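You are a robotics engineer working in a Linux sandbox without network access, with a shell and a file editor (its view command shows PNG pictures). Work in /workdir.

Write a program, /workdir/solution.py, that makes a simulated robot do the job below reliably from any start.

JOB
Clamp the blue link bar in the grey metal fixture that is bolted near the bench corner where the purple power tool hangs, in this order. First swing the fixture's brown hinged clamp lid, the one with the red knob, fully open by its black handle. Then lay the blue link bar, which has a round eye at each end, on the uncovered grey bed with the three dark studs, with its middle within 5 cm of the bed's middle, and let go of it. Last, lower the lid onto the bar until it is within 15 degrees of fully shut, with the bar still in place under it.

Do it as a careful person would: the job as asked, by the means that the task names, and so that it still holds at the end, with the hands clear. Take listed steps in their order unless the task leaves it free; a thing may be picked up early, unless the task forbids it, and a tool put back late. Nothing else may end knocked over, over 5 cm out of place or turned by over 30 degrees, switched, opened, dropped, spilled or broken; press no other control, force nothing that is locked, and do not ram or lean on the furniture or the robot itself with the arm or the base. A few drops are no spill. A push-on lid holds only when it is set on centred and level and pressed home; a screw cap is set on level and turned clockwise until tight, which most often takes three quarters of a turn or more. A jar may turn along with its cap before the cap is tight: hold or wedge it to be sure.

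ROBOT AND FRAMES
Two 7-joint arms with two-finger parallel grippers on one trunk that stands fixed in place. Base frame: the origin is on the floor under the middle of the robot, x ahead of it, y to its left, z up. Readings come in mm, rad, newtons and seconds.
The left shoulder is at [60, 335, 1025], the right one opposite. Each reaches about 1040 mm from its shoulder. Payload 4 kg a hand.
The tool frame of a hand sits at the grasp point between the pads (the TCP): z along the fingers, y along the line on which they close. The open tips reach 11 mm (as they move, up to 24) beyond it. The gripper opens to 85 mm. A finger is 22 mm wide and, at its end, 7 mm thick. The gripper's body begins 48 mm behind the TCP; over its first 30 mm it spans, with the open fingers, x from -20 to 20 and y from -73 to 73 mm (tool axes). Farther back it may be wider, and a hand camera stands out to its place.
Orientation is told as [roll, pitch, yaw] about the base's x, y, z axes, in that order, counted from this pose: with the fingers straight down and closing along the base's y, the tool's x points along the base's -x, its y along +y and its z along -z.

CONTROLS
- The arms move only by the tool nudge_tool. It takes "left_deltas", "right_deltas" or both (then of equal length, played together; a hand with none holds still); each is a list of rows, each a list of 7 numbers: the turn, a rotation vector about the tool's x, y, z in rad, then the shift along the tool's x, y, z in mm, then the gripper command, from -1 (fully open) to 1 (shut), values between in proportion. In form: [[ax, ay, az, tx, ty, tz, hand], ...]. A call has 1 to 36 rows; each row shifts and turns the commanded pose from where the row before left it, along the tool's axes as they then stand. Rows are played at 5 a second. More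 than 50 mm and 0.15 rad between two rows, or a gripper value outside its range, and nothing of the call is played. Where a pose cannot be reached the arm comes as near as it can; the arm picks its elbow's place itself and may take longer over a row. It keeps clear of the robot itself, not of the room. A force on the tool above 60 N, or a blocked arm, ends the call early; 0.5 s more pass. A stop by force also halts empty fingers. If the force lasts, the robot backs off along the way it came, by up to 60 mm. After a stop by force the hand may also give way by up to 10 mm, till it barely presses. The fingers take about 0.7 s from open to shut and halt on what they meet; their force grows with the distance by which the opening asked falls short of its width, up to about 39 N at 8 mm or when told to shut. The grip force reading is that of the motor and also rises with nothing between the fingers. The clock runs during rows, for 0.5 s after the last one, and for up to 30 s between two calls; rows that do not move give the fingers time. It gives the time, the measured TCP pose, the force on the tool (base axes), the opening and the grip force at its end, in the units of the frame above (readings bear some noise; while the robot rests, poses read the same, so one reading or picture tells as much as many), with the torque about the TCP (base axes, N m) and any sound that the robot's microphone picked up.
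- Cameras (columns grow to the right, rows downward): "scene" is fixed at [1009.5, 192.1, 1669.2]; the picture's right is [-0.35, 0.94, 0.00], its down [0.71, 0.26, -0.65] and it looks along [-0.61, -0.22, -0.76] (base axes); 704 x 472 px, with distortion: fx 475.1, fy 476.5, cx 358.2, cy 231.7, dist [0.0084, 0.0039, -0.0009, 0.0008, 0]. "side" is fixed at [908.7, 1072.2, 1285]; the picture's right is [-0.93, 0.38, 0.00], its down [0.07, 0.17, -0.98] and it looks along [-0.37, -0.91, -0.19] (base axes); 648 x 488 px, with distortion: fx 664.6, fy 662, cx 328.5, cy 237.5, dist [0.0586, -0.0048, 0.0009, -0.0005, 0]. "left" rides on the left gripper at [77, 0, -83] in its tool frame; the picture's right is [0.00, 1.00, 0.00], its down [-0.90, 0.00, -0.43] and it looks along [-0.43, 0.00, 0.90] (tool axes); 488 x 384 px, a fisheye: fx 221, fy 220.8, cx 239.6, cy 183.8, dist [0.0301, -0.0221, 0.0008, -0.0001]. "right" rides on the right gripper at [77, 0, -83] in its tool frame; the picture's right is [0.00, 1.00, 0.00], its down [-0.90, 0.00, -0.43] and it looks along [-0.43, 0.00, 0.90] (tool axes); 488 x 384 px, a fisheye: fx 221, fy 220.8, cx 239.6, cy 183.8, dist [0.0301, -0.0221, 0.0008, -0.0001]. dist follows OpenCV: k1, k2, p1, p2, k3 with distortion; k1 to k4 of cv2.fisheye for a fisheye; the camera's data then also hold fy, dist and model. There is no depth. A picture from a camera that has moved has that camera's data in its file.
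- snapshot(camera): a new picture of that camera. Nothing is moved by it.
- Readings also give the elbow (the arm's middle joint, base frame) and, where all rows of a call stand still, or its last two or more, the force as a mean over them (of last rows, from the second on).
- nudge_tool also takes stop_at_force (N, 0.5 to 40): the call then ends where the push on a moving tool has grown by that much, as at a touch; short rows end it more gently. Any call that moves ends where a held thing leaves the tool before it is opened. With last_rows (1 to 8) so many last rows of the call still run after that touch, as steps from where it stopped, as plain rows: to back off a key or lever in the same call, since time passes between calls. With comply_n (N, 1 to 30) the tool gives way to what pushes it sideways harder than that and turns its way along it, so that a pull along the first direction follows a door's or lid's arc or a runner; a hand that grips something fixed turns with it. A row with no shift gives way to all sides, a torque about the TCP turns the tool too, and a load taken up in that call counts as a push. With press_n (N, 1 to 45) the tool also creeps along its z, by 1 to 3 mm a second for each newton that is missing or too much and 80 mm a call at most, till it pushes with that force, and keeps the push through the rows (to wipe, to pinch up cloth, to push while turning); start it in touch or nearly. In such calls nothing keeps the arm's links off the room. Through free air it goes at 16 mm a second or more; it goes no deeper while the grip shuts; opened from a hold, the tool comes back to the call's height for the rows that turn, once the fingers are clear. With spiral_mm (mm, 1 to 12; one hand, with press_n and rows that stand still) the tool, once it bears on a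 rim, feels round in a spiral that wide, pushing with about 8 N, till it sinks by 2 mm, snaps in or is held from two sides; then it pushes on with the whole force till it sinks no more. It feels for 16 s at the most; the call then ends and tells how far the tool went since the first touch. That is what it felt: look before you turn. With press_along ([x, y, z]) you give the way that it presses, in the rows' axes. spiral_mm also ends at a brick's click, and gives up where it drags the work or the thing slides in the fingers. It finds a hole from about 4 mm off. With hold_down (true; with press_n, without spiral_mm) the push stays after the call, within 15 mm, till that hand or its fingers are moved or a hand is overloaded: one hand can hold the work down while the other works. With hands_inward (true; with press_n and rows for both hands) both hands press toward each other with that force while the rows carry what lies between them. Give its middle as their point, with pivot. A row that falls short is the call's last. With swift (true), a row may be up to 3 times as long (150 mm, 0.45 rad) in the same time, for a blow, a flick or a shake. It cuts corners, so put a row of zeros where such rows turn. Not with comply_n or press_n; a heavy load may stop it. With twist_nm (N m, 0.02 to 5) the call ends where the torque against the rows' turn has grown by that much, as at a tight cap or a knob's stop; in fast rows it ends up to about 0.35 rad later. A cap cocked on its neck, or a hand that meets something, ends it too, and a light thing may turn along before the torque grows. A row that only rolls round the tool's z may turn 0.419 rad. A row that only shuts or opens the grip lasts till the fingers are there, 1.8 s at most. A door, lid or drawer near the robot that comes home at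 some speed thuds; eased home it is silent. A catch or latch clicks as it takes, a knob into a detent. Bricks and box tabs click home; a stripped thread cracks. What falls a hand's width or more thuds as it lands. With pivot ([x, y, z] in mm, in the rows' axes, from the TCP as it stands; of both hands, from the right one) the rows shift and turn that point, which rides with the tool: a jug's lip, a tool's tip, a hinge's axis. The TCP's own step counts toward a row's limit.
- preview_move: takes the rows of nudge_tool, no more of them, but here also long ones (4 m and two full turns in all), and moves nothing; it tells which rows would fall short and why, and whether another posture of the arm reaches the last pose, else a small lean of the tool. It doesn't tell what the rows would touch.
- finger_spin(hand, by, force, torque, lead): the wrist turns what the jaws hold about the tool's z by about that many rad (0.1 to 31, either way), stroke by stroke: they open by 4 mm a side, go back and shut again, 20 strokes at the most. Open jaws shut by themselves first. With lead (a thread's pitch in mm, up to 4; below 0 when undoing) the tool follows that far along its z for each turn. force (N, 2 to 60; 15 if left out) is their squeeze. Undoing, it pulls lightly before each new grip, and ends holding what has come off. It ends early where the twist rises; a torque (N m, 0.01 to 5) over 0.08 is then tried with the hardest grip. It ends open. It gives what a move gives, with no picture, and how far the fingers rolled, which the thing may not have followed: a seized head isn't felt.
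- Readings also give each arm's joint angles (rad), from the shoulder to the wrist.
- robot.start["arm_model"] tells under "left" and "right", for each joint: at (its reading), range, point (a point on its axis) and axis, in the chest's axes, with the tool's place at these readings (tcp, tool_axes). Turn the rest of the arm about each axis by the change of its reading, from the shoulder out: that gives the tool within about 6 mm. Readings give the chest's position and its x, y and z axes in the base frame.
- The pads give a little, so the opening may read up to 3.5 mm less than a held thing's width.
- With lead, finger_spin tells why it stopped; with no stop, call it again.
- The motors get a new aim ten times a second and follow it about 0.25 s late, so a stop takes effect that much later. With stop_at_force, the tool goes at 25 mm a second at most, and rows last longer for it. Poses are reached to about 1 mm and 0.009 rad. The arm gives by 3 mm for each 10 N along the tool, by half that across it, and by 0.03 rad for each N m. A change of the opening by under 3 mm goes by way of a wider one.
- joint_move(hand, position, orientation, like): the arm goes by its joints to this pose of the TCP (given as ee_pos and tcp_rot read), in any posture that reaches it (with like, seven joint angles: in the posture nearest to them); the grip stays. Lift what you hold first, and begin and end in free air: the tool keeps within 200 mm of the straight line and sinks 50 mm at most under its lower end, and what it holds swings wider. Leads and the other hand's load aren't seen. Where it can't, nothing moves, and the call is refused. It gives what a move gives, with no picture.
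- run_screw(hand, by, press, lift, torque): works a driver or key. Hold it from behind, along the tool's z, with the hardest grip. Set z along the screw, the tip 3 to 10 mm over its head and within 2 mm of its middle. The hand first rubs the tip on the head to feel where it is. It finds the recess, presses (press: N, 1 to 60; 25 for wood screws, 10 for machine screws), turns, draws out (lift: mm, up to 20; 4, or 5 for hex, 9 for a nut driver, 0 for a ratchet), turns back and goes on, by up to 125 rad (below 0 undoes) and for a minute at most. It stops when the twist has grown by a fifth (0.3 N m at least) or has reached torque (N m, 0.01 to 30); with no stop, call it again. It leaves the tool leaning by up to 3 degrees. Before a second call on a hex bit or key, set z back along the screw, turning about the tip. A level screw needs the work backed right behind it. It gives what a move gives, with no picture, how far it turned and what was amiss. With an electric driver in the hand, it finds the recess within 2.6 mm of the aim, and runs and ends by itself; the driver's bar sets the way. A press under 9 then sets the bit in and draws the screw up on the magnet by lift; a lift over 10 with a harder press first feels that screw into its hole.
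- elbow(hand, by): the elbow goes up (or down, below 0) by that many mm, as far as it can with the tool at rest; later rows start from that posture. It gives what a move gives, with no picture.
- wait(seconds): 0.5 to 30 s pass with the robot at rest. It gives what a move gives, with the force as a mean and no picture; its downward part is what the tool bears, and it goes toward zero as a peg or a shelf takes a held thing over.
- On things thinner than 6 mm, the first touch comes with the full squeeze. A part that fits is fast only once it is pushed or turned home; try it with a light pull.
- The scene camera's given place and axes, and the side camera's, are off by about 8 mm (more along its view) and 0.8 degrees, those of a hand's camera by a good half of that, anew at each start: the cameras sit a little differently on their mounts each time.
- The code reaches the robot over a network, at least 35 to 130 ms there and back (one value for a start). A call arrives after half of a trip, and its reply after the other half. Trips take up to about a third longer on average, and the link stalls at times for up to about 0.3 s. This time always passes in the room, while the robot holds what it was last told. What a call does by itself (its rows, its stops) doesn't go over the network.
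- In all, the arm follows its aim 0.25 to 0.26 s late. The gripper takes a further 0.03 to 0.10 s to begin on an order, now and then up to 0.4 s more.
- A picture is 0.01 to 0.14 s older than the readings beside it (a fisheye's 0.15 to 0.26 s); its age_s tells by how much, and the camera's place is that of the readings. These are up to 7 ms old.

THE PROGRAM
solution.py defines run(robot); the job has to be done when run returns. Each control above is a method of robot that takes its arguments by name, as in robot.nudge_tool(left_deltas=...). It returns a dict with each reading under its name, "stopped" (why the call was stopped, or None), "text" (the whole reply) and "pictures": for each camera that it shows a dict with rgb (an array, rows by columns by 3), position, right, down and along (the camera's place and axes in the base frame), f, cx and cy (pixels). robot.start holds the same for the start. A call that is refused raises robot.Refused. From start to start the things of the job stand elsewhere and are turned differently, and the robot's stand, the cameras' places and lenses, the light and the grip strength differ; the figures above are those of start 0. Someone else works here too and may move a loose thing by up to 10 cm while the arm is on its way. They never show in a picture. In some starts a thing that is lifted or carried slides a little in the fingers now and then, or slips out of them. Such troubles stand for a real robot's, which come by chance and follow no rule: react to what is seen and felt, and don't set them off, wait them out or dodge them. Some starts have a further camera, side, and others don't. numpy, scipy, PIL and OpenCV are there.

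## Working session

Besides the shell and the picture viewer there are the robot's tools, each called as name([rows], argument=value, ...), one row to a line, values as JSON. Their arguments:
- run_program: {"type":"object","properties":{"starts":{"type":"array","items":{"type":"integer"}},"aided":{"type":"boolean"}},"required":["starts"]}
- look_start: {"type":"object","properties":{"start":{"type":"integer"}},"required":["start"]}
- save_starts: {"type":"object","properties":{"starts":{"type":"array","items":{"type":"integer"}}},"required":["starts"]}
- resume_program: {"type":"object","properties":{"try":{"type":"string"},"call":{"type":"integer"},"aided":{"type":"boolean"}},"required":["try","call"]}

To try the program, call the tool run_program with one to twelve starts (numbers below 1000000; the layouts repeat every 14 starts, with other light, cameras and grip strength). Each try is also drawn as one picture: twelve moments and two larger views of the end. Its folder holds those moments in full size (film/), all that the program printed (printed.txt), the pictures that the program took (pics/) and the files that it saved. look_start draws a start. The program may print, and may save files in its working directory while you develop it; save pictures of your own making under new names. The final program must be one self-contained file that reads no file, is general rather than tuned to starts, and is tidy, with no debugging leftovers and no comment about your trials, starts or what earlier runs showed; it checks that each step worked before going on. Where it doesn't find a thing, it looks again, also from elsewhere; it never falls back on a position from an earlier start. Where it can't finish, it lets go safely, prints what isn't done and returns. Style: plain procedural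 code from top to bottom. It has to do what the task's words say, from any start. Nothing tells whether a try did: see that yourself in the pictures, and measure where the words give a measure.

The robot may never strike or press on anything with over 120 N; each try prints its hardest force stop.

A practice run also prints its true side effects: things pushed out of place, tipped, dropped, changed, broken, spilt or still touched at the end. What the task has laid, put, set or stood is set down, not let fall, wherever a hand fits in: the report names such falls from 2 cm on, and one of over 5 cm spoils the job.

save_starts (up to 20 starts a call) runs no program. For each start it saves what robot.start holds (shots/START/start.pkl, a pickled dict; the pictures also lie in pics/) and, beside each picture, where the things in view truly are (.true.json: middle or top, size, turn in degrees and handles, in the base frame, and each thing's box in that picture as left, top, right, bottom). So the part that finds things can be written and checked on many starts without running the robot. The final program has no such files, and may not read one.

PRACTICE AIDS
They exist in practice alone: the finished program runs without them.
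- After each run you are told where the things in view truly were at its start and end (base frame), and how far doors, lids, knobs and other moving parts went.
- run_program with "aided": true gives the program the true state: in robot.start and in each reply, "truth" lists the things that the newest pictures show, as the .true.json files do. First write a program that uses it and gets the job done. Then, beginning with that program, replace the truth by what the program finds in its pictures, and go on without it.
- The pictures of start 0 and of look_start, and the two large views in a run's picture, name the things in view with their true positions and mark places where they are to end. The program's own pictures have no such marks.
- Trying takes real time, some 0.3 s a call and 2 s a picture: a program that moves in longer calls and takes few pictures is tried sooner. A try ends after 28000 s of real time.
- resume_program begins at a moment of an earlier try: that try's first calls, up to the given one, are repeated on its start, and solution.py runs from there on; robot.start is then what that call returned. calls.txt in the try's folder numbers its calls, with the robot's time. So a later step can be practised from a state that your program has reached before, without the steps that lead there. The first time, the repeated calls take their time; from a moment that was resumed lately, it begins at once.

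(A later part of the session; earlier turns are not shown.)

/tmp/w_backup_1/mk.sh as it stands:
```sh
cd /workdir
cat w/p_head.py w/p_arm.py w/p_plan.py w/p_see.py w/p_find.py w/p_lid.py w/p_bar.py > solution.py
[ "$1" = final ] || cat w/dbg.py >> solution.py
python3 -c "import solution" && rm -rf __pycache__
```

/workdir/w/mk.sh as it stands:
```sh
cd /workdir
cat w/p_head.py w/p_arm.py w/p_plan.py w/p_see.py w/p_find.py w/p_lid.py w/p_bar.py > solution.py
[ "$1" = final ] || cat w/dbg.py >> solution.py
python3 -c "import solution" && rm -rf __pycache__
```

View /workdir/runs/015_start210/film.png

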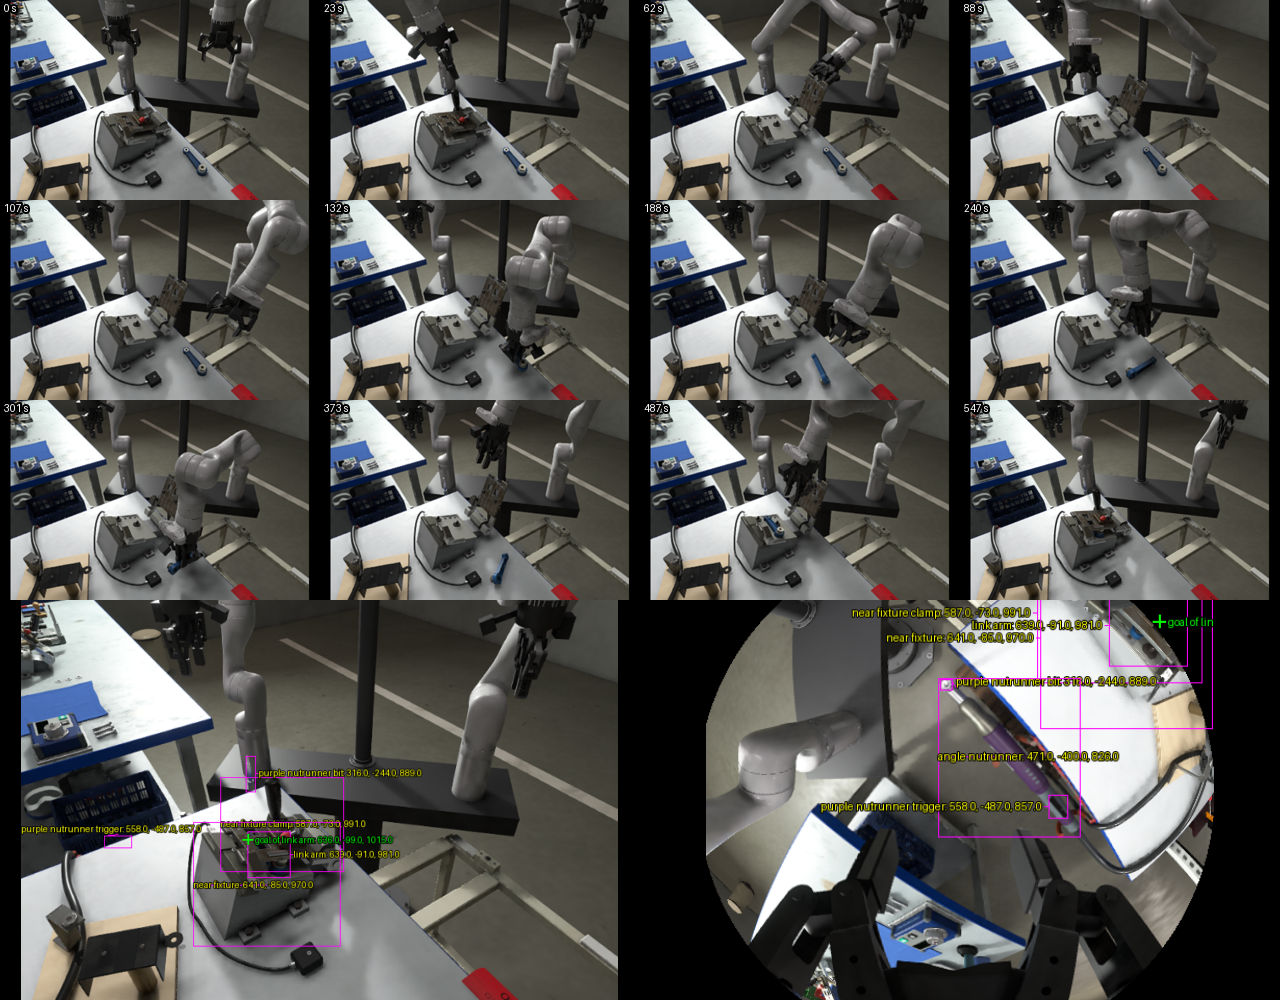

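```bash
cd /workdir && bash w/mk.sh final && wc solution.py && cat solution.py | head -420
```

```text
  906  5580 42430 solution.py
from itertools import combinations, product

import cv2
import numpy as np
from scipy.ndimage import map_coordinates
from scipy.optimize import least_squares, minimize
from scipy.spatial.transform import Rotation

X, Y, Z = np.eye(3)
DOWN = np.diag([-1.0, 1.0, -1.0])

now = {}      # newest readings
aim = {}      # pose last commanded to each hand
grip = {}     # gripper command last given to each hand
arm = {}      # shoulder, link lengths, wrist sense and usual posture of each arm
mount = {}    # measured error of each hand camera's mount


class Unfinished(Exception):
    """The job cannot be carried on."""


# ---------------------------------------------------------------- geometry

def first(item):
    return item[0]


def unit(a):
    return np.asarray(a, float) / np.linalg.norm(a)


def turn(axis, degrees):
    return Rotation.from_rotvec(unit(axis) * np.radians(degrees)).as_matrix()


def wrap(degrees):
    return (degrees + 180.0) % 360.0 - 180.0


def angle_about(axis, a, b):
    """Signed angle from a to b, seen along axis."""
    a, b = a - axis * (a @ axis), b - axis * (b @ axis)
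    return np.degrees(np.arctan2(axis @ np.cross(a, b), a @ b))


def rigid(position, axes):
    pose = np.eye(4)
    pose[:3, :3], pose[:3, 3] = axes, position
    return pose


def place(pose, points):
    return np.asarray(points, float) @ pose[:3, :3].T + pose[:3, 3]


def shifted(pose, by):
    return rigid(pose[:3, 3] + by, pose[:3, :3])


def axes_of(yaw, tilt=np.zeros(3)):
    """Tool axes: straight down, leaned by a rotation vector, then turned about the vertical."""
    return turn(Z, yaw) @ Rotation.from_rotvec(tilt).as_matrix() @ DOWN


def yaw_and_tilt(axes):
    """The inverse of axes_of."""
    x, y, z, w = Rotation.from_matrix(axes @ DOWN).as_quat()
    yaw = np.degrees(2 * np.arctan2(z, w))
    return yaw, Rotation.from_matrix(turn(Z, -yaw) @ axes @ DOWN).as_rotvec()


# ---------------------------------------------------------------- arms

def read_arms(start):
    chest = rigid(start["chest position"], np.array(start["chest axes"]).T)
    for hand, model in start["arm_model"].items():
        shoulder, elbow, wrist = place(chest, [model["point"][i] for i in (1, 3, 5)])
        arm[hand] = {"shoulder": shoulder,
                     "upper": np.linalg.norm(elbow - shoulder),
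                     "fore": np.linalg.norm(wrist - elbow),
                     "hand": np.linalg.norm(place(chest, model["tcp"]) - wrist),
                     "sense": np.sign(np.dot(model["axis"][6], model["tool_axes"][2])),
                     "usual": [float(angle) for angle in model["at"]]}
        aim[hand] = tool(hand)
        grip[hand] = -1.0


def tool(hand):
    axes = Rotation.from_euler("xyz", now[hand + "_tcp_rot"]).as_matrix() @ DOWN
    return rigid(now[hand + "_ee_pos"], axes)


def force(hand):
    return np.array(now[hand + "_contact_force"])


def posture(hand, pose):
    """Wrist, elbow and spare reach of the arm, with its elbow up."""
    a = arm[hand]
    wrist = pose[:3, 3] - a["hand"] * pose[:3, 2]
    span = np.linalg.norm(wrist - a["shoulder"])
    out = (wrist - a["shoulder"]) / span
    along = min((span ** 2 + a["upper"] ** 2 - a["fore"] ** 2) / (2 * span), a["upper"])
    elbow = a["shoulder"] + along * out + np.sqrt(a["upper"] ** 2 - along ** 2) * unit(Z - out * out[2])
    return wrist, elbow, a["upper"] + a["fore"] - span


def spin_of(hand, pose):
    """Turn of the last joint away from the middle of its range."""
    wrist, elbow, _ = posture(hand, pose)
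    return angle_about(pose[:3, 2], wrist - elbow, pose[:3, 0])


def bend_of(hand, pose):
    """Angle between the forearm and the fingers."""
    wrist, elbow, _ = posture(hand, pose)
    return np.degrees(np.arccos(np.clip(unit(wrist - elbow) @ pose[:3, 2], -1, 1)))


def in_reach(hand, pose):
    return posture(hand, pose)[2] >= 8 and bend_of(hand, pose) < 110


def lean_to_reach(hand, pose, about=None):
    """The pose, leaned away from the shoulder about a point just as far as the reach needs."""
    about = pose[:3, 3] if about is None else about
    axis = np.cross(about - arm[hand]["shoulder"], Z)
    for degrees in np.arange(0.0, 70.0, 0.5):
        leaned = rigid(about, turn(axis, degrees)) @ shifted(pose, -about)
        if in_reach(hand, leaned):
            return leaned
    return pose


def play(robot, hand, path, **options):
    """Run the tool through poses; false if it was stopped or fell short."""
    rows = []
    for pose in path:
        step = np.linalg.inv(aim[hand]) @ pose
        rotation = Rotation.from_matrix(step[:3, :3]).as_rotvec()
        parts = int(max(np.linalg.norm(rotation) / 0.14, np.linalg.norm(step[:3, 3]) / 45)) + 1
        for k in range(parts):
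            shift = Rotation.from_rotvec(-rotation * k / parts).apply(step[:3, 3] / parts)
            rows.append([float(x) for x in (*rotation / parts, *shift, grip[hand])])
        aim[hand] = pose
    for k in range(0, len(rows), 36):
        now.update(robot.nudge_tool(**{hand + "_deltas": rows[k:k + 36]}, **options))
        if now["stopped"] or "out of reach" in now["text"]:
            aim[hand] = tool(hand)
            return False
    return True


def line(hand, goal, mm):
    """Poses on the straight way to goal; the wrist spins the way that its range allows."""
    start = aim[hand]
    yaw, tilt = yaw_and_tilt(start[:3, :3])
    goal_yaw, goal_tilt = yaw_and_tilt(goal[:3, :3])
    swing = wrap(goal_yaw - yaw)
    spin = spin_of(hand, goal) - arm[hand]["sense"] * np.degrees(now[hand + "_joint angles"][6])
    if abs(swing) > 10 and abs(swing + spin) > 180:
        swing -= 360 * np.sign(swing + spin)
    way = goal[:3, 3] - start[:3, 3]
    turning = np.hypot(swing, np.degrees(np.linalg.norm(goal_tilt - tilt)))
    count = int(max(np.linalg.norm(way) / mm, turning / min(7.0, 0.3 * mm))) + 1
    return [rigid(start[:3, 3] + k * way, axes_of(yaw + k * swing, tilt + k * (goal_tilt - tilt)))
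            for k in np.arange(1, count + 1) / count]


def travel(robot, hand, goal, mm=30.0):
    """Move through free air, leaning where the reach needs it; false if the goal was missed."""
    goal = lean_to_reach(hand, goal)
    for _ in range(3):
        aim[hand] = tool(hand)
        play(robot, hand, [lean_to_reach(hand, pose) for pose in line(hand, goal, mm)])
        miss = np.linalg.inv(goal) @ tool(hand)
        if np.linalg.norm(miss[:3, 3]) < 6 and Rotation.from_matrix(miss[:3, :3]).magnitude() < 0.04:
            return True
        if now["stopped"] or np.linalg.norm(force(hand)) > 10:
            break
    return False


def feel(robot, hand, goal, newtons, mm=3.0):
    """Move slowly to goal; true if the tool was stopped twice at one place on the way."""
    stop = np.full(3, np.inf)
    for _ in range(6):
        play(robot, hand, line(hand, goal, mm), stop_at_force=newtons)
        if not now["stopped"]:
            return False
        if np.linalg.norm(tool(hand)[:3, 3] - stop) < 1.5:
            break
        stop = tool(hand)[:3, 3]
    return True


def set_fingers(robot, hand, width):
    grip[hand] = float(np.clip(1 - width / 42.5, -1, 1))
    play(robot, hand, [aim[hand]])
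    play(robot, hand, [aim[hand]] * 2)
    return now[hand + "_width"]


# ---------------------------------------------------------------- planning

CAMERA = np.array([77.0, 0.0, -83.0])
BENCH = rigid([0, 0, -42], np.eye(3))
SLOPE = rigid([0, 0, 0], turn(Y, -20))
BED = SLOPE @ rigid([0, 0, -7.5], np.eye(3))
OPEN = 95.0
HALF_THICKNESS = 7.0
SOLID_BLOCKS = [[(49, 0, -100), (215, 155, -8)], [(180, 0, -20), (215, 200, 25)], [(120, 160, 10), (205, 197, 60)],
                [(-22, -3, -45), (49, 147, 0)], [(-22, -3, 0), (22, 147, 22)]]
LID_BLOCKS = [[(0, -12, -3), (190, 135, 50)], [(0, 120, -3), (60, 147, 15)]]
LOW_BLOCKS = [[(80, 150, -42), (115, 178, -27)], [(173, 150, -42), (208, 178, -27)],
              [(117, 238, -42), (160, 280, -20)]]


def lid_turn(degrees):
    return rigid([0, 0, 0], turn(-Y, degrees))


def tip_length(width):
    """How far the finger tips stand beyond the TCP at an opening."""
    return 24 - 13 * (width / 85) ** 2.7


def view_pose(hand, target, distance, spin, lean=np.eye(3)):
    """Tool pose from which the hand camera sees target clear of the fingers."""
    axes = lean @ axes_of(angle_about(Z, -X, target - arm[hand]["shoulder"]) + spin)
    sight = turn(Y, -12) @ Z
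    return lean_to_reach(hand, rigid(target - axes @ (CAMERA + distance * sight), axes), target)


def clearance(hand, pose, width, fixture):
    """Least room between the hand or forearm and the open fixture or the bench."""
    side = width / 2
    balls = np.array([(0, sign * (side + y), z, radius) for sign in (-1, 1)
                      for y, z, radius in ((3, 14, 9), (7, -10, 13), (14, -35, 17), (14, -65, 22))]
                     + [(0, 0, -72, 27), (0, 0, -115, 44), (77, 0, -92, 27), (0, 0, -170, 60), (0, 0, -240, 50)])
    wrist, elbow, _ = posture(hand, pose)
    centres = np.vstack([place(pose, balls[:, :3]), np.linspace(wrist, elbow, 5)])
    radii = np.append(balls[:, 3], [58] * 5)
    above_bench = place(np.linalg.inv(fixture @ BENCH), centres)[:, 2] - radii
    room = above_bench[radii > 15].min()
    for frame, blocks in ((SLOPE, SOLID_BLOCKS), (lid_turn(OPEN) @ SLOPE, LID_BLOCKS), (np.eye(4), LOW_BLOCKS)):
        local = place(np.linalg.inv(fixture @ frame), centres)
        for low, high in blocks:
            gaps = np.linalg.norm(local - np.clip(local, low, high), axis=1) - radii
            room = min(room, gaps.min())
    return room


def lying(bar, rolls=(0, 90, 180, 270)):
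    """The bar's frame, rolled about its length by the quarter turn that points its z up the most."""
    return max((bar @ rigid([0, 0, 0], turn(X, roll)) for roll in rolls), key=lambda pose: pose[2, 2])


def bar_grasp(along, flip, pitch, roll=0.0, skew=0.0):
    """Tool pose in the frame of the lying bar with the finger tips just above its underside, and the opening."""
    width = 38 + 0.8 * abs(skew)
    axes = turn(Z, skew) @ turn(X, roll) @ turn(Y, pitch) @ axes_of(flip)
    height = 2.5 - HALF_THICKNESS + 11 * abs(axes[2, 0]) + (width / 2 + 7) * abs(axes[2, 1])
    return rigid([along, 0, height] - tip_length(width) * axes[:, 2], axes), width


def approach(pose, up):
    """The two poses at which the hand halts on its way down to a grasp."""
    return shifted(pose, 22 * up + 48 * Z), shifted(pose, 22 * up)


def choose_grasp(bar, fixture):
    """The most upright grasp of the shaft in reach and clear of the fixture: pose, opening and squared hold."""
    choices = [(abs(along - 10) / 15 + abs(pitch) / 10 + abs(roll) / 2 + abs(skew) / 7
                + 3 * (abs(pitch) > 15 or roll != 0), along, pitch, roll, skew)
               for along in (10, 0, -10, -25) for pitch in range(-55, 56, 5)
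               for roll in (0, -4, 4, -8, 8, -12, 12, -20, 20, -30, 30) for skew in range(-40, 41, 10)
               if along + 28 * np.tan(np.radians(pitch)) < 24]
    frame = lying(bar)
    for _, along, pitch, roll, skew in sorted(choices):
        found = []
        for flip in (0, 180):
            grasp, width = bar_grasp(along, flip, pitch, roll, skew)
            pose = frame @ grasp
            way, spin = (pose, *approach(pose, frame[:3, 2])), abs(spin_of("left", pose))
            if (in_reach("left", shifted(pose, 15 * frame[:3, 2])) and spin < 140
                    and all(clearance("left", step, width, fixture) > 1 for step in way)):
                # The wrist can tip a bar off its side only with the tool's y toward the bush.
                found.append(((pose[:3, 1] @ bar[:3, 2] < -0.7, spin), flip, pose, width))
        if found:
            _, flip, pose, width = min(found, key=first)
            return pose, width, bar_grasp(along, flip, pitch)[0]
    return None


# ---------------------------------------------------------------- pictures

def prepared(picture, camera):
    """The picture with its camera's pose and white-balanced layers: red, brown, blue and dark."""
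    rgb = cv2.GaussianBlur(picture["rgb"].astype(np.float32), (0, 0), 0.6)
    usable = rgb[(rgb.min(axis=2) > 25) & (rgb.max(axis=2) < 245)]
    gain = np.median(usable.mean(axis=1, keepdims=True) / usable, axis=0) if len(usable) else np.ones(3)
    red, green, blue = np.log(np.minimum(rgb * gain, 245 * gain.min()) + 6).astype(np.float32).transpose(2, 0, 1)
    axes = np.column_stack([picture["right"], picture["down"], picture["along"]])
    return dict(picture, camera=camera,
                pose=rigid(picture["position"], axes) @ mount.get(camera, np.eye(4)),
                red=np.clip((red - np.maximum(green, blue) - 0.4) / 0.4, 0, 1),
                brown=np.clip((red - blue) / 0.3, 0, 1),
                blue=np.clip((blue - red - 0.08) / 0.3, 0, 1),
                dark=-(red + green + blue) / 3)


def take(robot, camera):
    """A new picture, taken once the arms have settled."""
    now.update(robot.wait(seconds=0.8))
    return prepared(robot.snapshot(camera=camera)["pictures"][camera], camera)


def project(picture, points):
    x, y, z = np.moveaxis(place(np.linalg.inv(picture["pose"]), points), -1, 0)
    k = picture["dist"]
    if picture["model"] == "fisheye":
        radius = np.hypot(x, y) + 1e-9
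        angle = np.arctan2(radius, z)
        scale = angle * np.polyval([*k[::-1], 1], angle ** 2) / radius
        x, y = x * scale, y * scale
    else:
        x, y = x / np.maximum(z, 1), y / np.maximum(z, 1)
        square = x * x + y * y
        scale = np.polyval([k[4], k[1], k[0], 1], square)
        x, y = (x * scale + 2 * k[2] * x * y + k[3] * (square + 2 * x * x),
                y * scale + 2 * k[3] * x * y + k[2] * (square + 2 * y * y))
    return np.stack([picture["f"] * x + picture["cx"], picture["fy"] * y + picture["cy"]], axis=-1)


def sight(picture, pixel):
    """Direction from the camera through a pixel."""
    lens = np.array([[picture["f"], 0, picture["cx"]], [0, picture["fy"], picture["cy"]], [0, 0, 1.0]])
    undistort = cv2.fisheye.undistortPoints if picture["model"] == "fisheye" else cv2.undistortPoints
    x, y = undistort(np.array([[pixel]], float), lens, np.array(picture["dist"], float)).ravel()
    return picture["pose"][:3, :3] @ unit([x, y, 1])


def crossing(rays):
    """The point nearest to all rays, each (origin, direction), and its largest distance from them."""
    across = [(np.eye(3) - np.outer(way, way), origin) for origin, way in rays]
    point = np.linalg.lstsq(sum(m for m, _ in across), sum(m @ origin for m, origin in across), rcond=None)[0]
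    return point, max(np.linalg.norm(m @ (point - origin)) for m, origin in across)


def sample(picture, layer, points):
    column, row = np.moveaxis(project(picture, points), -1, 0)
    return map_coordinates(picture[layer], [row, column], order=1, mode="nearest")


def square_grid(half, mm):
    steps = np.arange(-int(half / mm), int(half / mm) + 1) * mm
    return np.stack([*np.meshgrid(steps, steps), np.zeros((len(steps),) * 2)], axis=-1)


def best_match(image, inside, outside):
    """Contrast and (row, column) of the place where image is highest inside a shape and lowest outside it."""
    kernel = (inside / inside.sum() - outside / outside.sum()).astype(np.float32)
    _, contrast, _, (column, row) = cv2.minMaxLoc(cv2.matchTemplate(image, kernel, cv2.TM_CCORR))
    return contrast, (row + len(kernel) // 2, column + len(kernel) // 2)


def find_spot(picture, layer, near, radius, within):
    """Contrast of the best round spot around the point near, and a point on the sight line through it."""
    ahead = unit(near - picture["pose"][:3, 3])
    right = unit(np.cross(picture["pose"][:3, 1], ahead))
    grid = place(rigid(near, np.column_stack([right, np.cross(ahead, right), ahead])),
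                 square_grid(within + 1.35 * radius, 0.5))
    ring = np.linalg.norm(square_grid(1.35 * radius, 0.5), axis=-1) / radius
    contrast, cell = best_match(sample(picture, layer, grid), (ring > 0.4) & (ring < 1), (ring > 1) & (ring < 1.35))
    return contrast, grid[cell]

# ---------------------------------------------------------------- finding things

KNOB = np.array([81.4, 99.2, 70.7])
HANDLE = np.array([53.3, 4.7, 113.8])
LID_MARKS = [(KNOB, "red", 11.0), (HANDLE, "dark", 14.5)]
STUDS = [(place(BED, stud), "dark", 12.5) for stud in ((92.3, 68.8, 0), (150.4, 27.4, 0), (160.1, 119.2, 0))]
LID_PLATE = place(SLOPE, [(e, v, 15) for e in range(55, 126, 10) for v in range(30, 81, 10)]
                  + [(e, v, 15) for e in range(120, 171, 10) for v in (32, 77, 120)])


def nudged(numbers):
    """A small move: three shifts in mm, then a rotation vector in degrees."""
    return rigid(numbers[:3], Rotation.from_rotvec(numbers[3:], degrees=True).as_matrix())


def knob_candidates(pictures):
    """Places where two cameras see a red spot of the knob's size, the likeliest first."""
    blobs = []
    for picture in pictures:
        _, _, stats, centres = cv2.connectedComponentsWithStats((picture["red"] > 0.5).astype(np.uint8))
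        blobs += [(picture["pose"][:3, 3], sight(picture, centre), np.sqrt(area * 4 / np.pi) / picture["f"])
                  for area, centre in zip(stats[1:, cv2.CC_STAT_AREA], centres[1:]) if area >= 20]
    found = []
    for pair in combinations(blobs, 2):
        point, gap = crossing([blob[:2] for blob in pair])
        if (gap < 20 and pair[0][1] @ pair[1][1] < 0.98 and np.linalg.norm(point - arm["right"]["shoulder"]) < 950
                and all(13 < size * (way @ (point - origin)) < 32 for origin, way, size in pair)):
            point, _ = crossing([(origin, way) for origin, way, _ in blobs
                                 if np.linalg.norm(np.cross(point - origin, way)) < 35])
            around = point + square_grid(50, 10) - 25 * Z
            found.append((sum(find_spot(p, "red", point, 11, 25)[0] * sample(p, "brown", around).mean()
                              for p in pictures), point))
    places = []
    for _, point in sorted(found, key=first, reverse=True):
        if all(np.linalg.norm(point - other) > 60 for other in places):
            places.append(point)
    return places


def fixture_around(picture, knob):
    """Rough pose of the fixture from a picture taken above its knob, or None if there is no lid and handle."""
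    contrast, knob = find_spot(picture, "red", knob, 11, 45)
```

```bash
cd /workdir && sed -n 420,910p solution.py
```

```text
    contrast, knob = find_spot(picture, "red", knob, 11, 45)
    found = []
    for yaw in range(0, 360, 5):
        fixture = rigid(knob - turn(Z, yaw) @ KNOB, turn(Z, yaw))
        handle = find_spot(picture, "dark", place(fixture, HANDLE), 14.5, 8)[0]
        found.append((handle * sample(picture, "brown", place(fixture, LID_PLATE)).mean(), fixture))
    score, fixture = max(found, key=first)
    return fixture if contrast > 0.3 and score > 0.15 else None


def survey(pictures, fixture, marks):
    """Fit the fixture's pose and the mount of a hand camera to round marks; None if they are not there."""
    error = np.zeros(6)
    for within in (20, 6):
        seen = []
        for picture in pictures:
            picture = dict(picture, pose=picture["pose"] @ nudged(error))
            for point, layer, radius in marks:
                contrast, spot = find_spot(picture, layer, place(fixture, point), radius, within)
                if contrast > 0.2:
                    seen.append((picture["pose"] @ np.linalg.inv(nudged(error)), point,
                                 unit(place(np.linalg.inv(picture["pose"]), spot))))
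        if len(seen) < 0.7 * len(pictures) * len(marks):
            return None
        result = least_squares(sight_errors, np.append(np.zeros(4), error), loss="cauchy", f_scale=1.5,
                               args=(fixture, seen))
        fixture, error = fixture @ rigid(result.x[:3], turn(Z, result.x[3])), result.x[4:]
    misses = np.linalg.norm(result.fun[:-6].reshape(-1, 3), axis=1)
    if np.sum(misses < 4) < 0.7 * len(pictures) * len(marks):
        return None
    camera = pictures[0]["camera"]
    mount[camera] = mount.get(camera, np.eye(4)) @ nudged(error)
    return fixture


def sight_errors(numbers, fixture, seen):
    fixture, error = fixture @ rigid(numbers[:3], turn(Z, numbers[3])), nudged(numbers[4:])
    misses = [np.cross(place(np.linalg.inv(pose @ error) @ fixture, point), way) for pose, point, way in seen]
    return np.append(misses, numbers[4:] / [3, 3, 6, 0.5, 0.5, 0.5])


def bar_distance(points):
    """Signed distance from the bar's outline. Its frame: origin in its middle, x to the big eye, z to the bush."""
    x, y = points[..., 0], points[..., 1]
    shaft = np.maximum(np.abs(y) - 9.7 - 0.04 * x, np.abs(x) - 44)
    return np.minimum(shaft, np.minimum(np.hypot(x + 48.5, y) - 11, np.hypot(x - 43.5, y) - 16))


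def match_bar(picture, plane, half):
    """Contrast and pose of the blue shape most like the bar that lies on a plane, within half of its origin."""
    grid = square_grid(half + 70, 2.0) + HALF_THICKNESS * Z
    image = sample(picture, "blue", place(plane, grid))
    found = []
    for yaw in range(0, 360, 6):
        local = square_grid(70, 2.0) @ turn(Z, yaw)
        distance = bar_distance(local)
        solid = (distance < 0) & (np.hypot(local[..., 0] - 43.5, local[..., 1]) > 12)
        contrast, cell = best_match(image, solid, (distance > 2) & (distance < 10))
        found.append((contrast, plane @ rigid(grid[cell], turn(Z, yaw))))
    return max(found, key=first)


def bar_borders(camera):
    """Points along the borders of the bar's blue as seen from camera, with weights: plus inside, minus outside."""
    facing = unit(camera * [0, 1, 1])
    sheet = square_grid(72, 1.5)[26:-26] @ np.array([X, np.cross(facing, X), facing])
    ahead = (sheet - camera) / np.linalg.norm(sheet - camera, axis=-1, keepdims=True)
    points = sheet[:, :, None] + np.arange(-27, 27, 1.5)[:, None] * ahead[:, :, None]
    x, y, z = np.moveaxis(points, -1, 0)
    body = (bar_distance(points) < 0) & (np.abs(z) < HALF_THICKNESS)
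    pale = ((np.hypot(x - 43.5, y) < 11.5) & (z > 0) & (z < 19)) | (body & (np.hypot(x + 48.5, y) < 7))
    nearest = np.argmax(body | pale, axis=2)[..., None]
    blue = np.take_along_axis(body & ~pale, nearest, axis=2)[..., 0].astype(np.float32)
    weight = cv2.GaussianBlur(blue, (0, 0), 0.6) - cv2.GaussianBlur(blue, (0, 0), 2.5)
    used = np.abs(weight) > 0.04
    weight = weight[used]
    return sheet[used], weight / np.where(weight > 0, weight[weight > 0].sum(), -weight[weight < 0].sum())


def fit_bar(pictures, guess, give):
    """Contrast and pose of the bar near a guess; give tells how freely each number of nudged may change."""
    borders = [bar_borders(place(np.linalg.inv(guess), p["pose"][:3, 3])) for p in pictures]
    freedoms = np.diag(give)[np.nonzero(give)].astype(float)
    frame = lying(guess)
    rolled = np.linalg.inv(frame) @ guess

    def cost(numbers):
        pose = frame @ nudged(numbers @ freedoms) @ rolled
        return 0.005 * numbers @ numbers - np.mean([weight @ sample(p, "blue", place(pose, points))
                                                    for p, (points, weight) in zip(pictures, borders)])

    count = len(freedoms)
    result = minimize(cost, np.zeros(count), method="Nelder-Mead",
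                      options={"initial_simplex": 0.6 * np.eye(count + 1, count, -1), "xatol": 0.05, "fatol": 0.002})
    return -result.fun, frame @ nudged(result.x @ freedoms) @ rolled


def bar_in(pictures, fixture, near):
    """Pose of the bar as close pictures show it around the point near: flat, or else askew or rolled; or None."""
    ends = [nudged([0, 0, 0, 0, 0, yaw]) for yaw in (0, 180)]
    flat = []
    for plane in (fixture @ BENCH, fixture @ BED):
        middle = place(np.linalg.inv(plane), near) * [1, 1, 0]
        _, rough = match_bar(pictures[0], plane @ rigid(middle, np.eye(3)), 90)
        flat += [fit_bar(pictures, rough @ end, [6, 6, 0, 0, 0, 6]) for end in ends]
    _, axis = max((fit_bar(pictures, bar @ nudged([0, 0, 0, 0, pitch, 0]), [8, 8, 15, 0, 15, 8])
                   for _, bar in flat for pitch in (-25, 0, 25)), key=first)
    askew = max((fit_bar(pictures, axis @ end @ nudged([0, 0, 0, roll, 0, 0]), [6, 6, 6, 0, 8, 8])
                 for end in ends for roll in range(0, 360, 30)), key=first)
    contrast, bar = max(flat + [(askew[0] - 0.09, askew[1])], key=first)
    return bar if contrast > 0.3 else None

# ---------------------------------------------------------------- the lid, worked by the right hand

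PARK = {"left": rigid([330, 330, 1200], axes_of(90)), "right": rigid([330, -330, 1200], axes_of(-90))}
LOOKOUTS = [(450, -100), (600, 50), (600, -300), (400, 150)]
HANDLE_GRASP = rigid([51.6, 3.5, 100], turn(Y, 43) @ DOWN)


def must(done, trouble):
    if not done:
        raise Unfinished(trouble)


def rise(robot, hand, height):
    travel(robot, hand, shifted(tool(hand), max(0.0, height - tool(hand)[2, 3]) * Z))


def untwist(robot, hand):
    """Bring an arm whose wrist has wound up back to its usual posture."""
    _, _, _, _, twist, bend, spin = np.degrees(now[hand + "_joint angles"])
    if abs(twist) > 140 or bend < -10 or abs(spin) > 172:
        rise(robot, hand, PARK[hand][2, 3])
        angles = Rotation.from_matrix(PARK[hand][:3, :3] @ DOWN).as_euler("xyz")
        now.update(robot.joint_move(hand=hand, position=PARK[hand][:3, 3].tolist(), orientation=angles.tolist(),
                                    like=arm[hand]["usual"]))
        aim[hand] = tool(hand)


def park(robot, hand):
    untwist(robot, hand)
    rise(robot, hand, PARK[hand][2, 3] - 30)
    must(travel(robot, hand, PARK[hand]), f"the {hand} hand could not be drawn back")


def look_at(robot, hand, fixture, target, distance, spin, roll, pitch):
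    """A picture of a point of the fixture, with the hand leaned about the fixture's x and y."""
    lean = turn(fixture[:3, 0], roll) @ turn(fixture[:3, 1], pitch)
    travel(robot, hand, view_pose(hand, place(fixture, target), distance, spin, lean))
    return take(robot, hand)


def find_fixture(robot):
    """Pose of the fixture: origin on the hinge, y along it, x toward the bed, z up."""
    pictures = [prepared(picture, camera) for camera, picture in robot.start["pictures"].items()]
    for lookout in LOOKOUTS + [None]:
        for knob in knob_candidates(pictures)[:1]:
            travel(robot, "right", view_pose("right", knob + 25 * Z, 250, 90))
            above = take(robot, "right")
            rough = fixture_around(above, knob)
            if rough is not None:
                views = [look_at(robot, "right", rough, [70, 60, 90], 220, *view)
                         for view in ((90, -25, 0), (0, -15, 10), (-90, 0, -20), (-90, -10, 20))]
                fixture = survey([above] + views, rough, LID_MARKS)
                if fixture is not None:
                    return fixture
        if lookout:
            travel(robot, "right", rigid([*lookout, 1250], PARK["right"][:3, :3]))
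            pictures = [take(robot, "right"), take(robot, "scene")] + [p for p in pictures if p["camera"] != "scene"]
    raise Unfinished("the fixture was not found")


def lid_angle(robot, fixture, expected):
    """How far the lid stands open, going by its knob, and the picture that showed it."""
    for angle in (expected, 50, 0, OPEN):
        rise(robot, "right", fixture[2, 3] + 210)
        picture = look_at(robot, "right", fixture, place(lid_turn(angle), [70, 70, 70]),
                          220 + 0.7 * angle, 0.9 * angle, 0, 20 - 0.42 * angle)
        contrast, degrees = max((find_spot(picture, "red", place(fixture @ lid_turn(a), KNOB), 11, 1.5)[0], a)
                                for a in range(-5, 106))
        if contrast > 0.4:
            return degrees, picture
    raise Unfinished("the lid's knob was not seen")


def swing_lid(robot, fixture, start, end):
    """Lead the held lid round its hinge toward end until it meets something; false if it met nothing."""
    handle = place(np.linalg.inv(fixture @ lid_turn(start)), tool("right")[:3, 3])
    grasp = np.linalg.inv(fixture @ lid_turn(start)) @ aim["right"]
    led, last_stop = start, np.inf
    for _ in range(25):
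        near_end = abs(end - led) < 33
        step = np.clip(end - led, -9, 9) if near_end else 12 * np.sign(end - led)
        if abs(step) < 0.5 or now["right_width"] < 20:
            return False
        angles = np.linspace(led, led + step, 13 if near_end else 5)[1:]
        led += step
        if not play(robot, "right", [fixture @ lid_turn(a) @ grasp for a in angles],
                    stop_at_force=11 if near_end else 25):
            led = angle_about(-Y, handle, place(np.linalg.inv(fixture), tool("right")[:3, 3]))
            if abs(led - last_stop) < 1:
                return True
            last_stop, grasp = led, np.linalg.inv(fixture @ lid_turn(led)) @ aim["right"]
        # Give way to whatever pulls across the handle's arc.
        pull, outward = (fixture @ lid_turn(led))[:3, :3].T @ force("right"), unit(handle * [1, 0, 1])
        grasp = shifted(grasp, 0.15 * (outward * (pull @ outward) + Y * pull[1]))
    return False


def move_lid(robot, fixture, start, end):
    """Take the handle, swing the lid toward end and let go; true if the lid came to a stop."""
    away = fixture[:3, :3] @ [-20, 0, 58]
    pose = fixture @ lid_turn(start) @ HANDLE_GRASP
    set_fingers(robot, "right", 60)
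    rise(robot, "right", fixture[2, 3] + 200)
    above = shifted(pose, away + (fixture[2, 3] + 200 - pose[2, 3] - away[2]) * Z)
    reached = (travel(robot, "right", above) and travel(robot, "right", shifted(pose, away))
               and not feel(robot, "right", pose, 8, 5))
    stopped = reached and 24 < set_fingers(robot, "right", 0) < 36 and swing_lid(robot, fixture, start, end)
    set_fingers(robot, "right", 60)
    travel(robot, "right", shifted(tool("right"), away))
    return stopped


def open_lid(robot, fixture, angle):
    for _ in range(3):
        stopped = move_lid(robot, fixture, angle, OPEN + 17)
        angle, _ = lid_angle(robot, fixture, OPEN)
        if stopped and angle > OPEN - 6:
            return park(robot, "right")
    raise Unfinished("the lid did not open fully")


def lower_lid(robot, fixture, bar):
    """Lower the lid; the angle at which it rests, and whether the bar shows under it where it was laid."""
    angle = OPEN
    for _ in range(3):
        stopped = move_lid(robot, fixture, angle, -15)
        angle, picture = lid_angle(robot, fixture, 0)
        if stopped:
            break
    grid = square_grid(64, 2.0)
    footprint = place(bar, grid[bar_distance(grid) < 3] + 3 * Z)
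    for view in ((0, 0, 30), (0, -25, 0), (0, 30, 0)):
        if sample(picture, "blue", footprint).mean() > 0.04:
            break
        picture = look_at(robot, "right", fixture, [100, 75, 60], 250, *view)
    return angle, sample(picture, "blue", footprint).mean() > 0.04


# ---------------------------------------------------------------- the bar, moved by the left hand

BED_MIDDLE = np.array([116.0, 76.0, HALF_THICKNESS])
BY_THE_FIXTURE = np.array([45.0, 280.0, 32.0])
CROSSWISE = turn(Z, 90)
GATE = BED @ rigid([84, 262, 40], CROSSWISE)
OVER_EDGE = BED @ rigid([84, 124, 45], CROSSWISE)
OVER_BED = BED @ rigid([122, 84, 45], CROSSWISE)


def reach_over(robot, goal, fixture):
    """Take the left hand to goal, over the top of the fixture where the straight way is not clear."""
    rooms = [clearance("left", pose, now["left_width"], fixture) for pose in line("left", goal, 12)]
    if min(rooms) < min(15, rooms[0] - 1, rooms[-1] - 1):
        rise(robot, "left", fixture[2, 3] + 230)
        travel(robot, "left", shifted(goal, max(0.0, fixture[2, 3] + 230 - goal[2, 3]) * Z))
    return travel(robot, "left", goal)


def look_down(robot, fixture, target, nearest, roll=0, pitch=0):
    """A picture of a point from the left hand, taken from as near as the fixture leaves room for."""
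    for distance in range(nearest, 500, 20):
        pose = view_pose("left", target, distance, 0, turn(fixture[:3, 0], roll) @ turn(fixture[:3, 1], pitch))
        if clearance("left", pose, now["left_width"], fixture) > 25:
            break
    reach_over(robot, pose, fixture)
    return take(robot, "left")


def find_bed(robot, fixture):
    """The fixture's pose as the left hand sees it, going by the three uncovered studs."""
    travel(robot, "left", rigid(place(fixture, [0, 120, 270]), PARK["left"][:3, :3]))
    for farther in (0, 40):
        pictures = [look_at(robot, "left", fixture, place(BED, [125, 72, 0]), distance + farther, *view)
                    for distance, *view in ((230, -90, 20, -10), (190, 0, 0, -15),
                                            (230, 90, 20, -10), (230, 90, -25, -10))]
        seen = survey(pictures, fixture, STUDS)
        if seen is not None:
            return seen
    raise Unfinished("the bed with its three studs was not seen")


def find_bar(robot, fixture):
    """Pose of the bar: looked for from where the hand is, from the scene camera, then from along the bench."""
    areas = [(fixture @ plane @ rigid([x, y, 0], np.eye(3)), half)
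             for plane, x, y, half in ((BENCH, 180, 390, 250), (BED, 116, 76, 90), (BENCH, 70, -30, 130))]
    for source in ("left", "scene", (60, 300), (80, 520), (110, 80), (280, 380), (80, -60)):
        if isinstance(source, str):
            picture = take(robot, source)
        else:
            picture = look_down(robot, fixture, place(fixture @ BENCH, [*source, 0]), 340)
        contrast, rough = max((match_bar(picture, *area) for area in areas), key=first)
        if contrast > 0.35:
            near = rough[:3, 3]
            pictures = [look_down(robot, fixture, near, 230, *lean) for lean in ((-20, 5), (10, 5), (-10, -20))]
            bar = bar_in(pictures, fixture, near)
            if bar is not None:
                return bar
    raise Unfinished("the bar was not found")


def still_there(robot, bar):
    contrast, seen = fit_bar([take(robot, "left")], bar, [5, 5, 1, 0, 0, 5])
    ends = [[-50, 0, 0], [50, 0, 0]]
    return contrast > 0.3 and np.linalg.norm(place(seen, ends) - place(bar, ends), axis=1).max() < 6


def holding():
    return grip["left"] == 1 and 8 < now["left_width"] < 40


def beside(fixture, bar):
    return place(np.linalg.inv(fixture), bar[:3, 3])[1] > 150


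def pick_bar(robot, fixture, bar, pose, width, hold):
    """Grip the bar at pose and lift it clear; the tool's pose in its frame, or None if it moved or was missed."""
    up = lying(bar)[:3, 2]
    above, near = approach(pose, up)
    set_fingers(robot, "left", width)
    if not (reach_over(robot, above, fixture) and still_there(robot, bar)
            and travel(robot, "left", near, 12) and still_there(robot, bar)):
        return None
    # A flat bar is taken as low as the tips get; a rolled one by their very ends, so that it can tip off them.
    if feel(robot, "left", shifted(pose, (-12 if bar[:3, 2] @ up > 0.5 else 2) * up), 4):
        # The tips reach farther as they close.
        back = 2 - (pose[:3, 2] @ up) * (tip_length(20) - tip_length(width))
        play(robot, "left", [shifted(aim["left"], back * up)])
    higher = (tool("left")[:3, 3] - pose[:3, 3]) @ up
    if higher > 9 or not still_there(robot, bar):
        return None
    set_fingers(robot, "left", 0)
    lifted = shifted(tool("left"), 25 * up)
    _, y, z = place(np.linalg.inv(fixture), bar[:3, 3] + 25 * up)
    clear = shifted(lifted, max(0, 255 - y) * fixture[:3, 1] if beside(fixture, bar) else max(0, 75 - z) * Z)
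    if not (holding() and carry(robot, np.eye(4), [lifted, clear])):
        return None
    # The shaft is wider than it is thick, so the opening tells which of its faces the pads have squared.
    squared = lying(bar, (0, 180) if now["left_width"] > 15.7 else (90, 270))
    return np.linalg.inv(bar) @ squared @ shifted(hold, higher * Z)


def hold_on_bar(robot, expected):
    """The tool's pose in the frame of the held bar, as the hand camera shows it."""
    contrast, bar = fit_bar([take(robot, "left")], tool("left") @ np.linalg.inv(expected), [8, 1, 2, 0, 4, 1])
    return np.linalg.inv(bar) @ tool("left") if contrast > 0.3 else expected


def carry(robot, hold, poses, mm=20.0):
    """Lead the held bar through poses; false if it is lost or meets something."""
    return all(travel(robot, "left", pose @ hold, mm) and holding() for pose in poses)


def let_go(robot, up):
    """Open the left hand and draw it back; a thing that it holds is first lowered until it rests."""
    if holding():
        feel(robot, "left", shifted(tool("left"), -150 * up), 6)
    if grip["left"] == 1:
        set_fingers(robot, "left", now["left_width"] + 12 - 6 * abs(tool("left")[:3, 1] @ up))
    travel(robot, "left", shifted(tool("left"), -40 * tool("left")[:3, 2]), 8)


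def bring_bar(robot, fixture, hold):
    """Carry the bar, held upright, low over the bench and set it down on the bed."""
    way = [OVER_BED]
    if beside(fixture, tool("left") @ np.linalg.inv(hold)):
        way = [BENCH @ rigid(BY_THE_FIXTURE, CROSSWISE), GATE, OVER_EDGE, OVER_BED]
    if carry(robot, hold, [fixture @ pose for pose in way]):
        carry(robot, hold_on_bar(robot, hold), [fixture @ OVER_BED], 8)
    let_go(robot, (fixture @ BED)[:3, 2])


def tipping_poses(fixture, held, hold, rolls):
    """Poses for the held bar beside the fixture, level and then rolled, that the wrist takes with ease."""
    spot = place(fixture @ BENCH, BY_THE_FIXTURE + 8 * Z)
    for roll, swing in product(rolls, sorted(range(-180, 180, 10), key=abs)):
        level = turn(Z, angle_about(Z, X, held[:3, 0]) + swing)
        poses = [rigid(spot, level @ turn(X, part * roll)) for part in (0, 0.7, 1)]
        # A bar that cannot be rolled from this grasp is left where it can be gripped either way round.
        least_spin = 50 if roll == 0 and any(rolls) else 0
        if (roll == 0 or in_reach("left", shifted(poses[-1] @ hold, -25 * Z))) and all(
                bend_of("left", pose) > 28 and least_spin <= abs(spin_of("left", pose)) < 120
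                and clearance("left", pose, 30, fixture) > 20 for pose in np.array(poses) @ hold):
            return poses[::2]
    return [rigid(spot, held[:3, :3])]


def ready_bar(robot, fixture, hold):
    """Set the held bar down beside the fixture for an upright grasp, rolled so that it tips toward lying flat."""
    bar = tool("left") @ np.linalg.inv(hold)
    held = lying(bar)
    hold = np.linalg.inv(held) @ tool("left")
    quarters = round(angle_about(bar[:3, 0], bar[:3, 2], held[:3, 2]) / 90)
    way = tipping_poses(fixture, held, hold, (58, -58, 0) if abs(quarters) == 2 else (48 * quarters, 0))
    if not beside(fixture, held):
        way = [shifted(held, 25 * Z), rigid(way[0][:3, 3] + 100 * Z, held[:3, :3]), *way]
    carry(robot, hold, way)
    let_go(robot, Z)


def drag_bar(robot, fixture, bar):
    """Draw the bar toward free bench under the closed finger tips; false if there is no room for that."""
    choices = []
    for along, yaw, roll, pitch in product((0, -25, 20), range(0, 360, 30), (0, -15, -30), (0, -15, -30)):
        axes = turn(fixture[:3, 0], roll) @ turn(fixture[:3, 1], pitch) @ axes_of(yaw)
        pose = rigid(place(bar, [along, 0, HALF_THICKNESS]) - tip_length(0) * axes[:, 2], axes)
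        if in_reach("left", shifted(pose, 50 * Z)) and abs(spin_of("left", pose)) < 140:
            room = min(clearance("left", shifted(pose, height * Z), 0, fixture) for height in (0, 25, 50))
            choices.append(((room > 0, min(room, 10) - abs(along) / 10 + roll / 5 + pitch / 5), pose))
    (free, _), pose = max(choices, key=first, default=((False, 0), None))
    if not free:
        return False
    way = (place(fixture, BY_THE_FIXTURE) - bar[:3, 3]) * [1, 1, 0]
    set_fingers(robot, "left", 0)
    if reach_over(robot, shifted(pose, 30 * Z), fixture) and feel(robot, "left", shifted(pose, -12 * Z), 4):
        play(robot, "left", line("left", shifted(tool("left"), way / max(1, np.linalg.norm(way) / 60)), 4), press_n=7)
    rise(robot, "left", tool("left")[2, 3] + 50)
    set_fingers(robot, "left", 40)
    return True


def lay_bar(robot, fixture):
    """Get the bar to lie flat on the middle of the bed; its pose there."""
    misses = 0
    for _ in range(20):
        untwist(robot, "left")
        bar = find_bar(robot, fixture)
        on_bed = np.linalg.inv(fixture @ BED) @ bar
        if np.linalg.norm(on_bed[:3, 3] - BED_MIDDLE) < 25 and on_bed[2, 3] < 14 and on_bed[2, 2] > 0.98:
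            return bar
        grasp = choose_grasp(bar, fixture)
        if grasp is None or (misses >= 2 and bar[2, 3] < fixture[2, 3] + 15):
            must(drag_bar(robot, fixture, lying(bar)) or grasp, "the hand cannot get at the bar")
            misses = 0
            continue
        hold = pick_bar(robot, fixture, bar, *grasp)
        misses = misses + 1 if hold is None else 0
        if hold is None:
            let_go(robot, lying(bar)[:3, 2])
        elif hold[2, 2] < np.cos(np.radians(163)):
            bring_bar(robot, fixture, hold_on_bar(robot, hold))
        else:
            ready_bar(robot, fixture, hold_on_bar(robot, hold))
    raise Unfinished("the bar did not come to lie on the bed")


# ---------------------------------------------------------------- the job

def run(robot):
    now.update(robot.start)
    mount.clear()
    read_arms(robot.start)
    steps = ["opening the lid", "laying the bar on the bed", "lowering the lid onto the bar"]
    done = 0
    try:
        park(robot, "left")
        rise(robot, "right", 1200)
        fixture, angle = find_fixture(robot), 0
        for _ in range(3):
            done = 0
            open_lid(robot, fixture, angle)
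            done = 1
            bar = lay_bar(robot, find_bed(robot, fixture))
            park(robot, "left")
            done = 2
            angle, bar_in_place = lower_lid(robot, fixture, bar)
            if angle <= 12 and bar_in_place:
                park(robot, "right")
                print(f"Done: the lid rests on the bar, about {angle} degrees from fully shut.")
                return
        raise Unfinished("the lid did not come to rest on the bar")
    except (Unfinished, robot.Refused) as trouble:
        print(f"Not done: {', '.join(steps[done:])} ({trouble}).")
        let_go(robot, Z)
        set_fingers(robot, "right", 60)
        for hand in PARK:
            rise(robot, hand, PARK[hand][2, 3])
```

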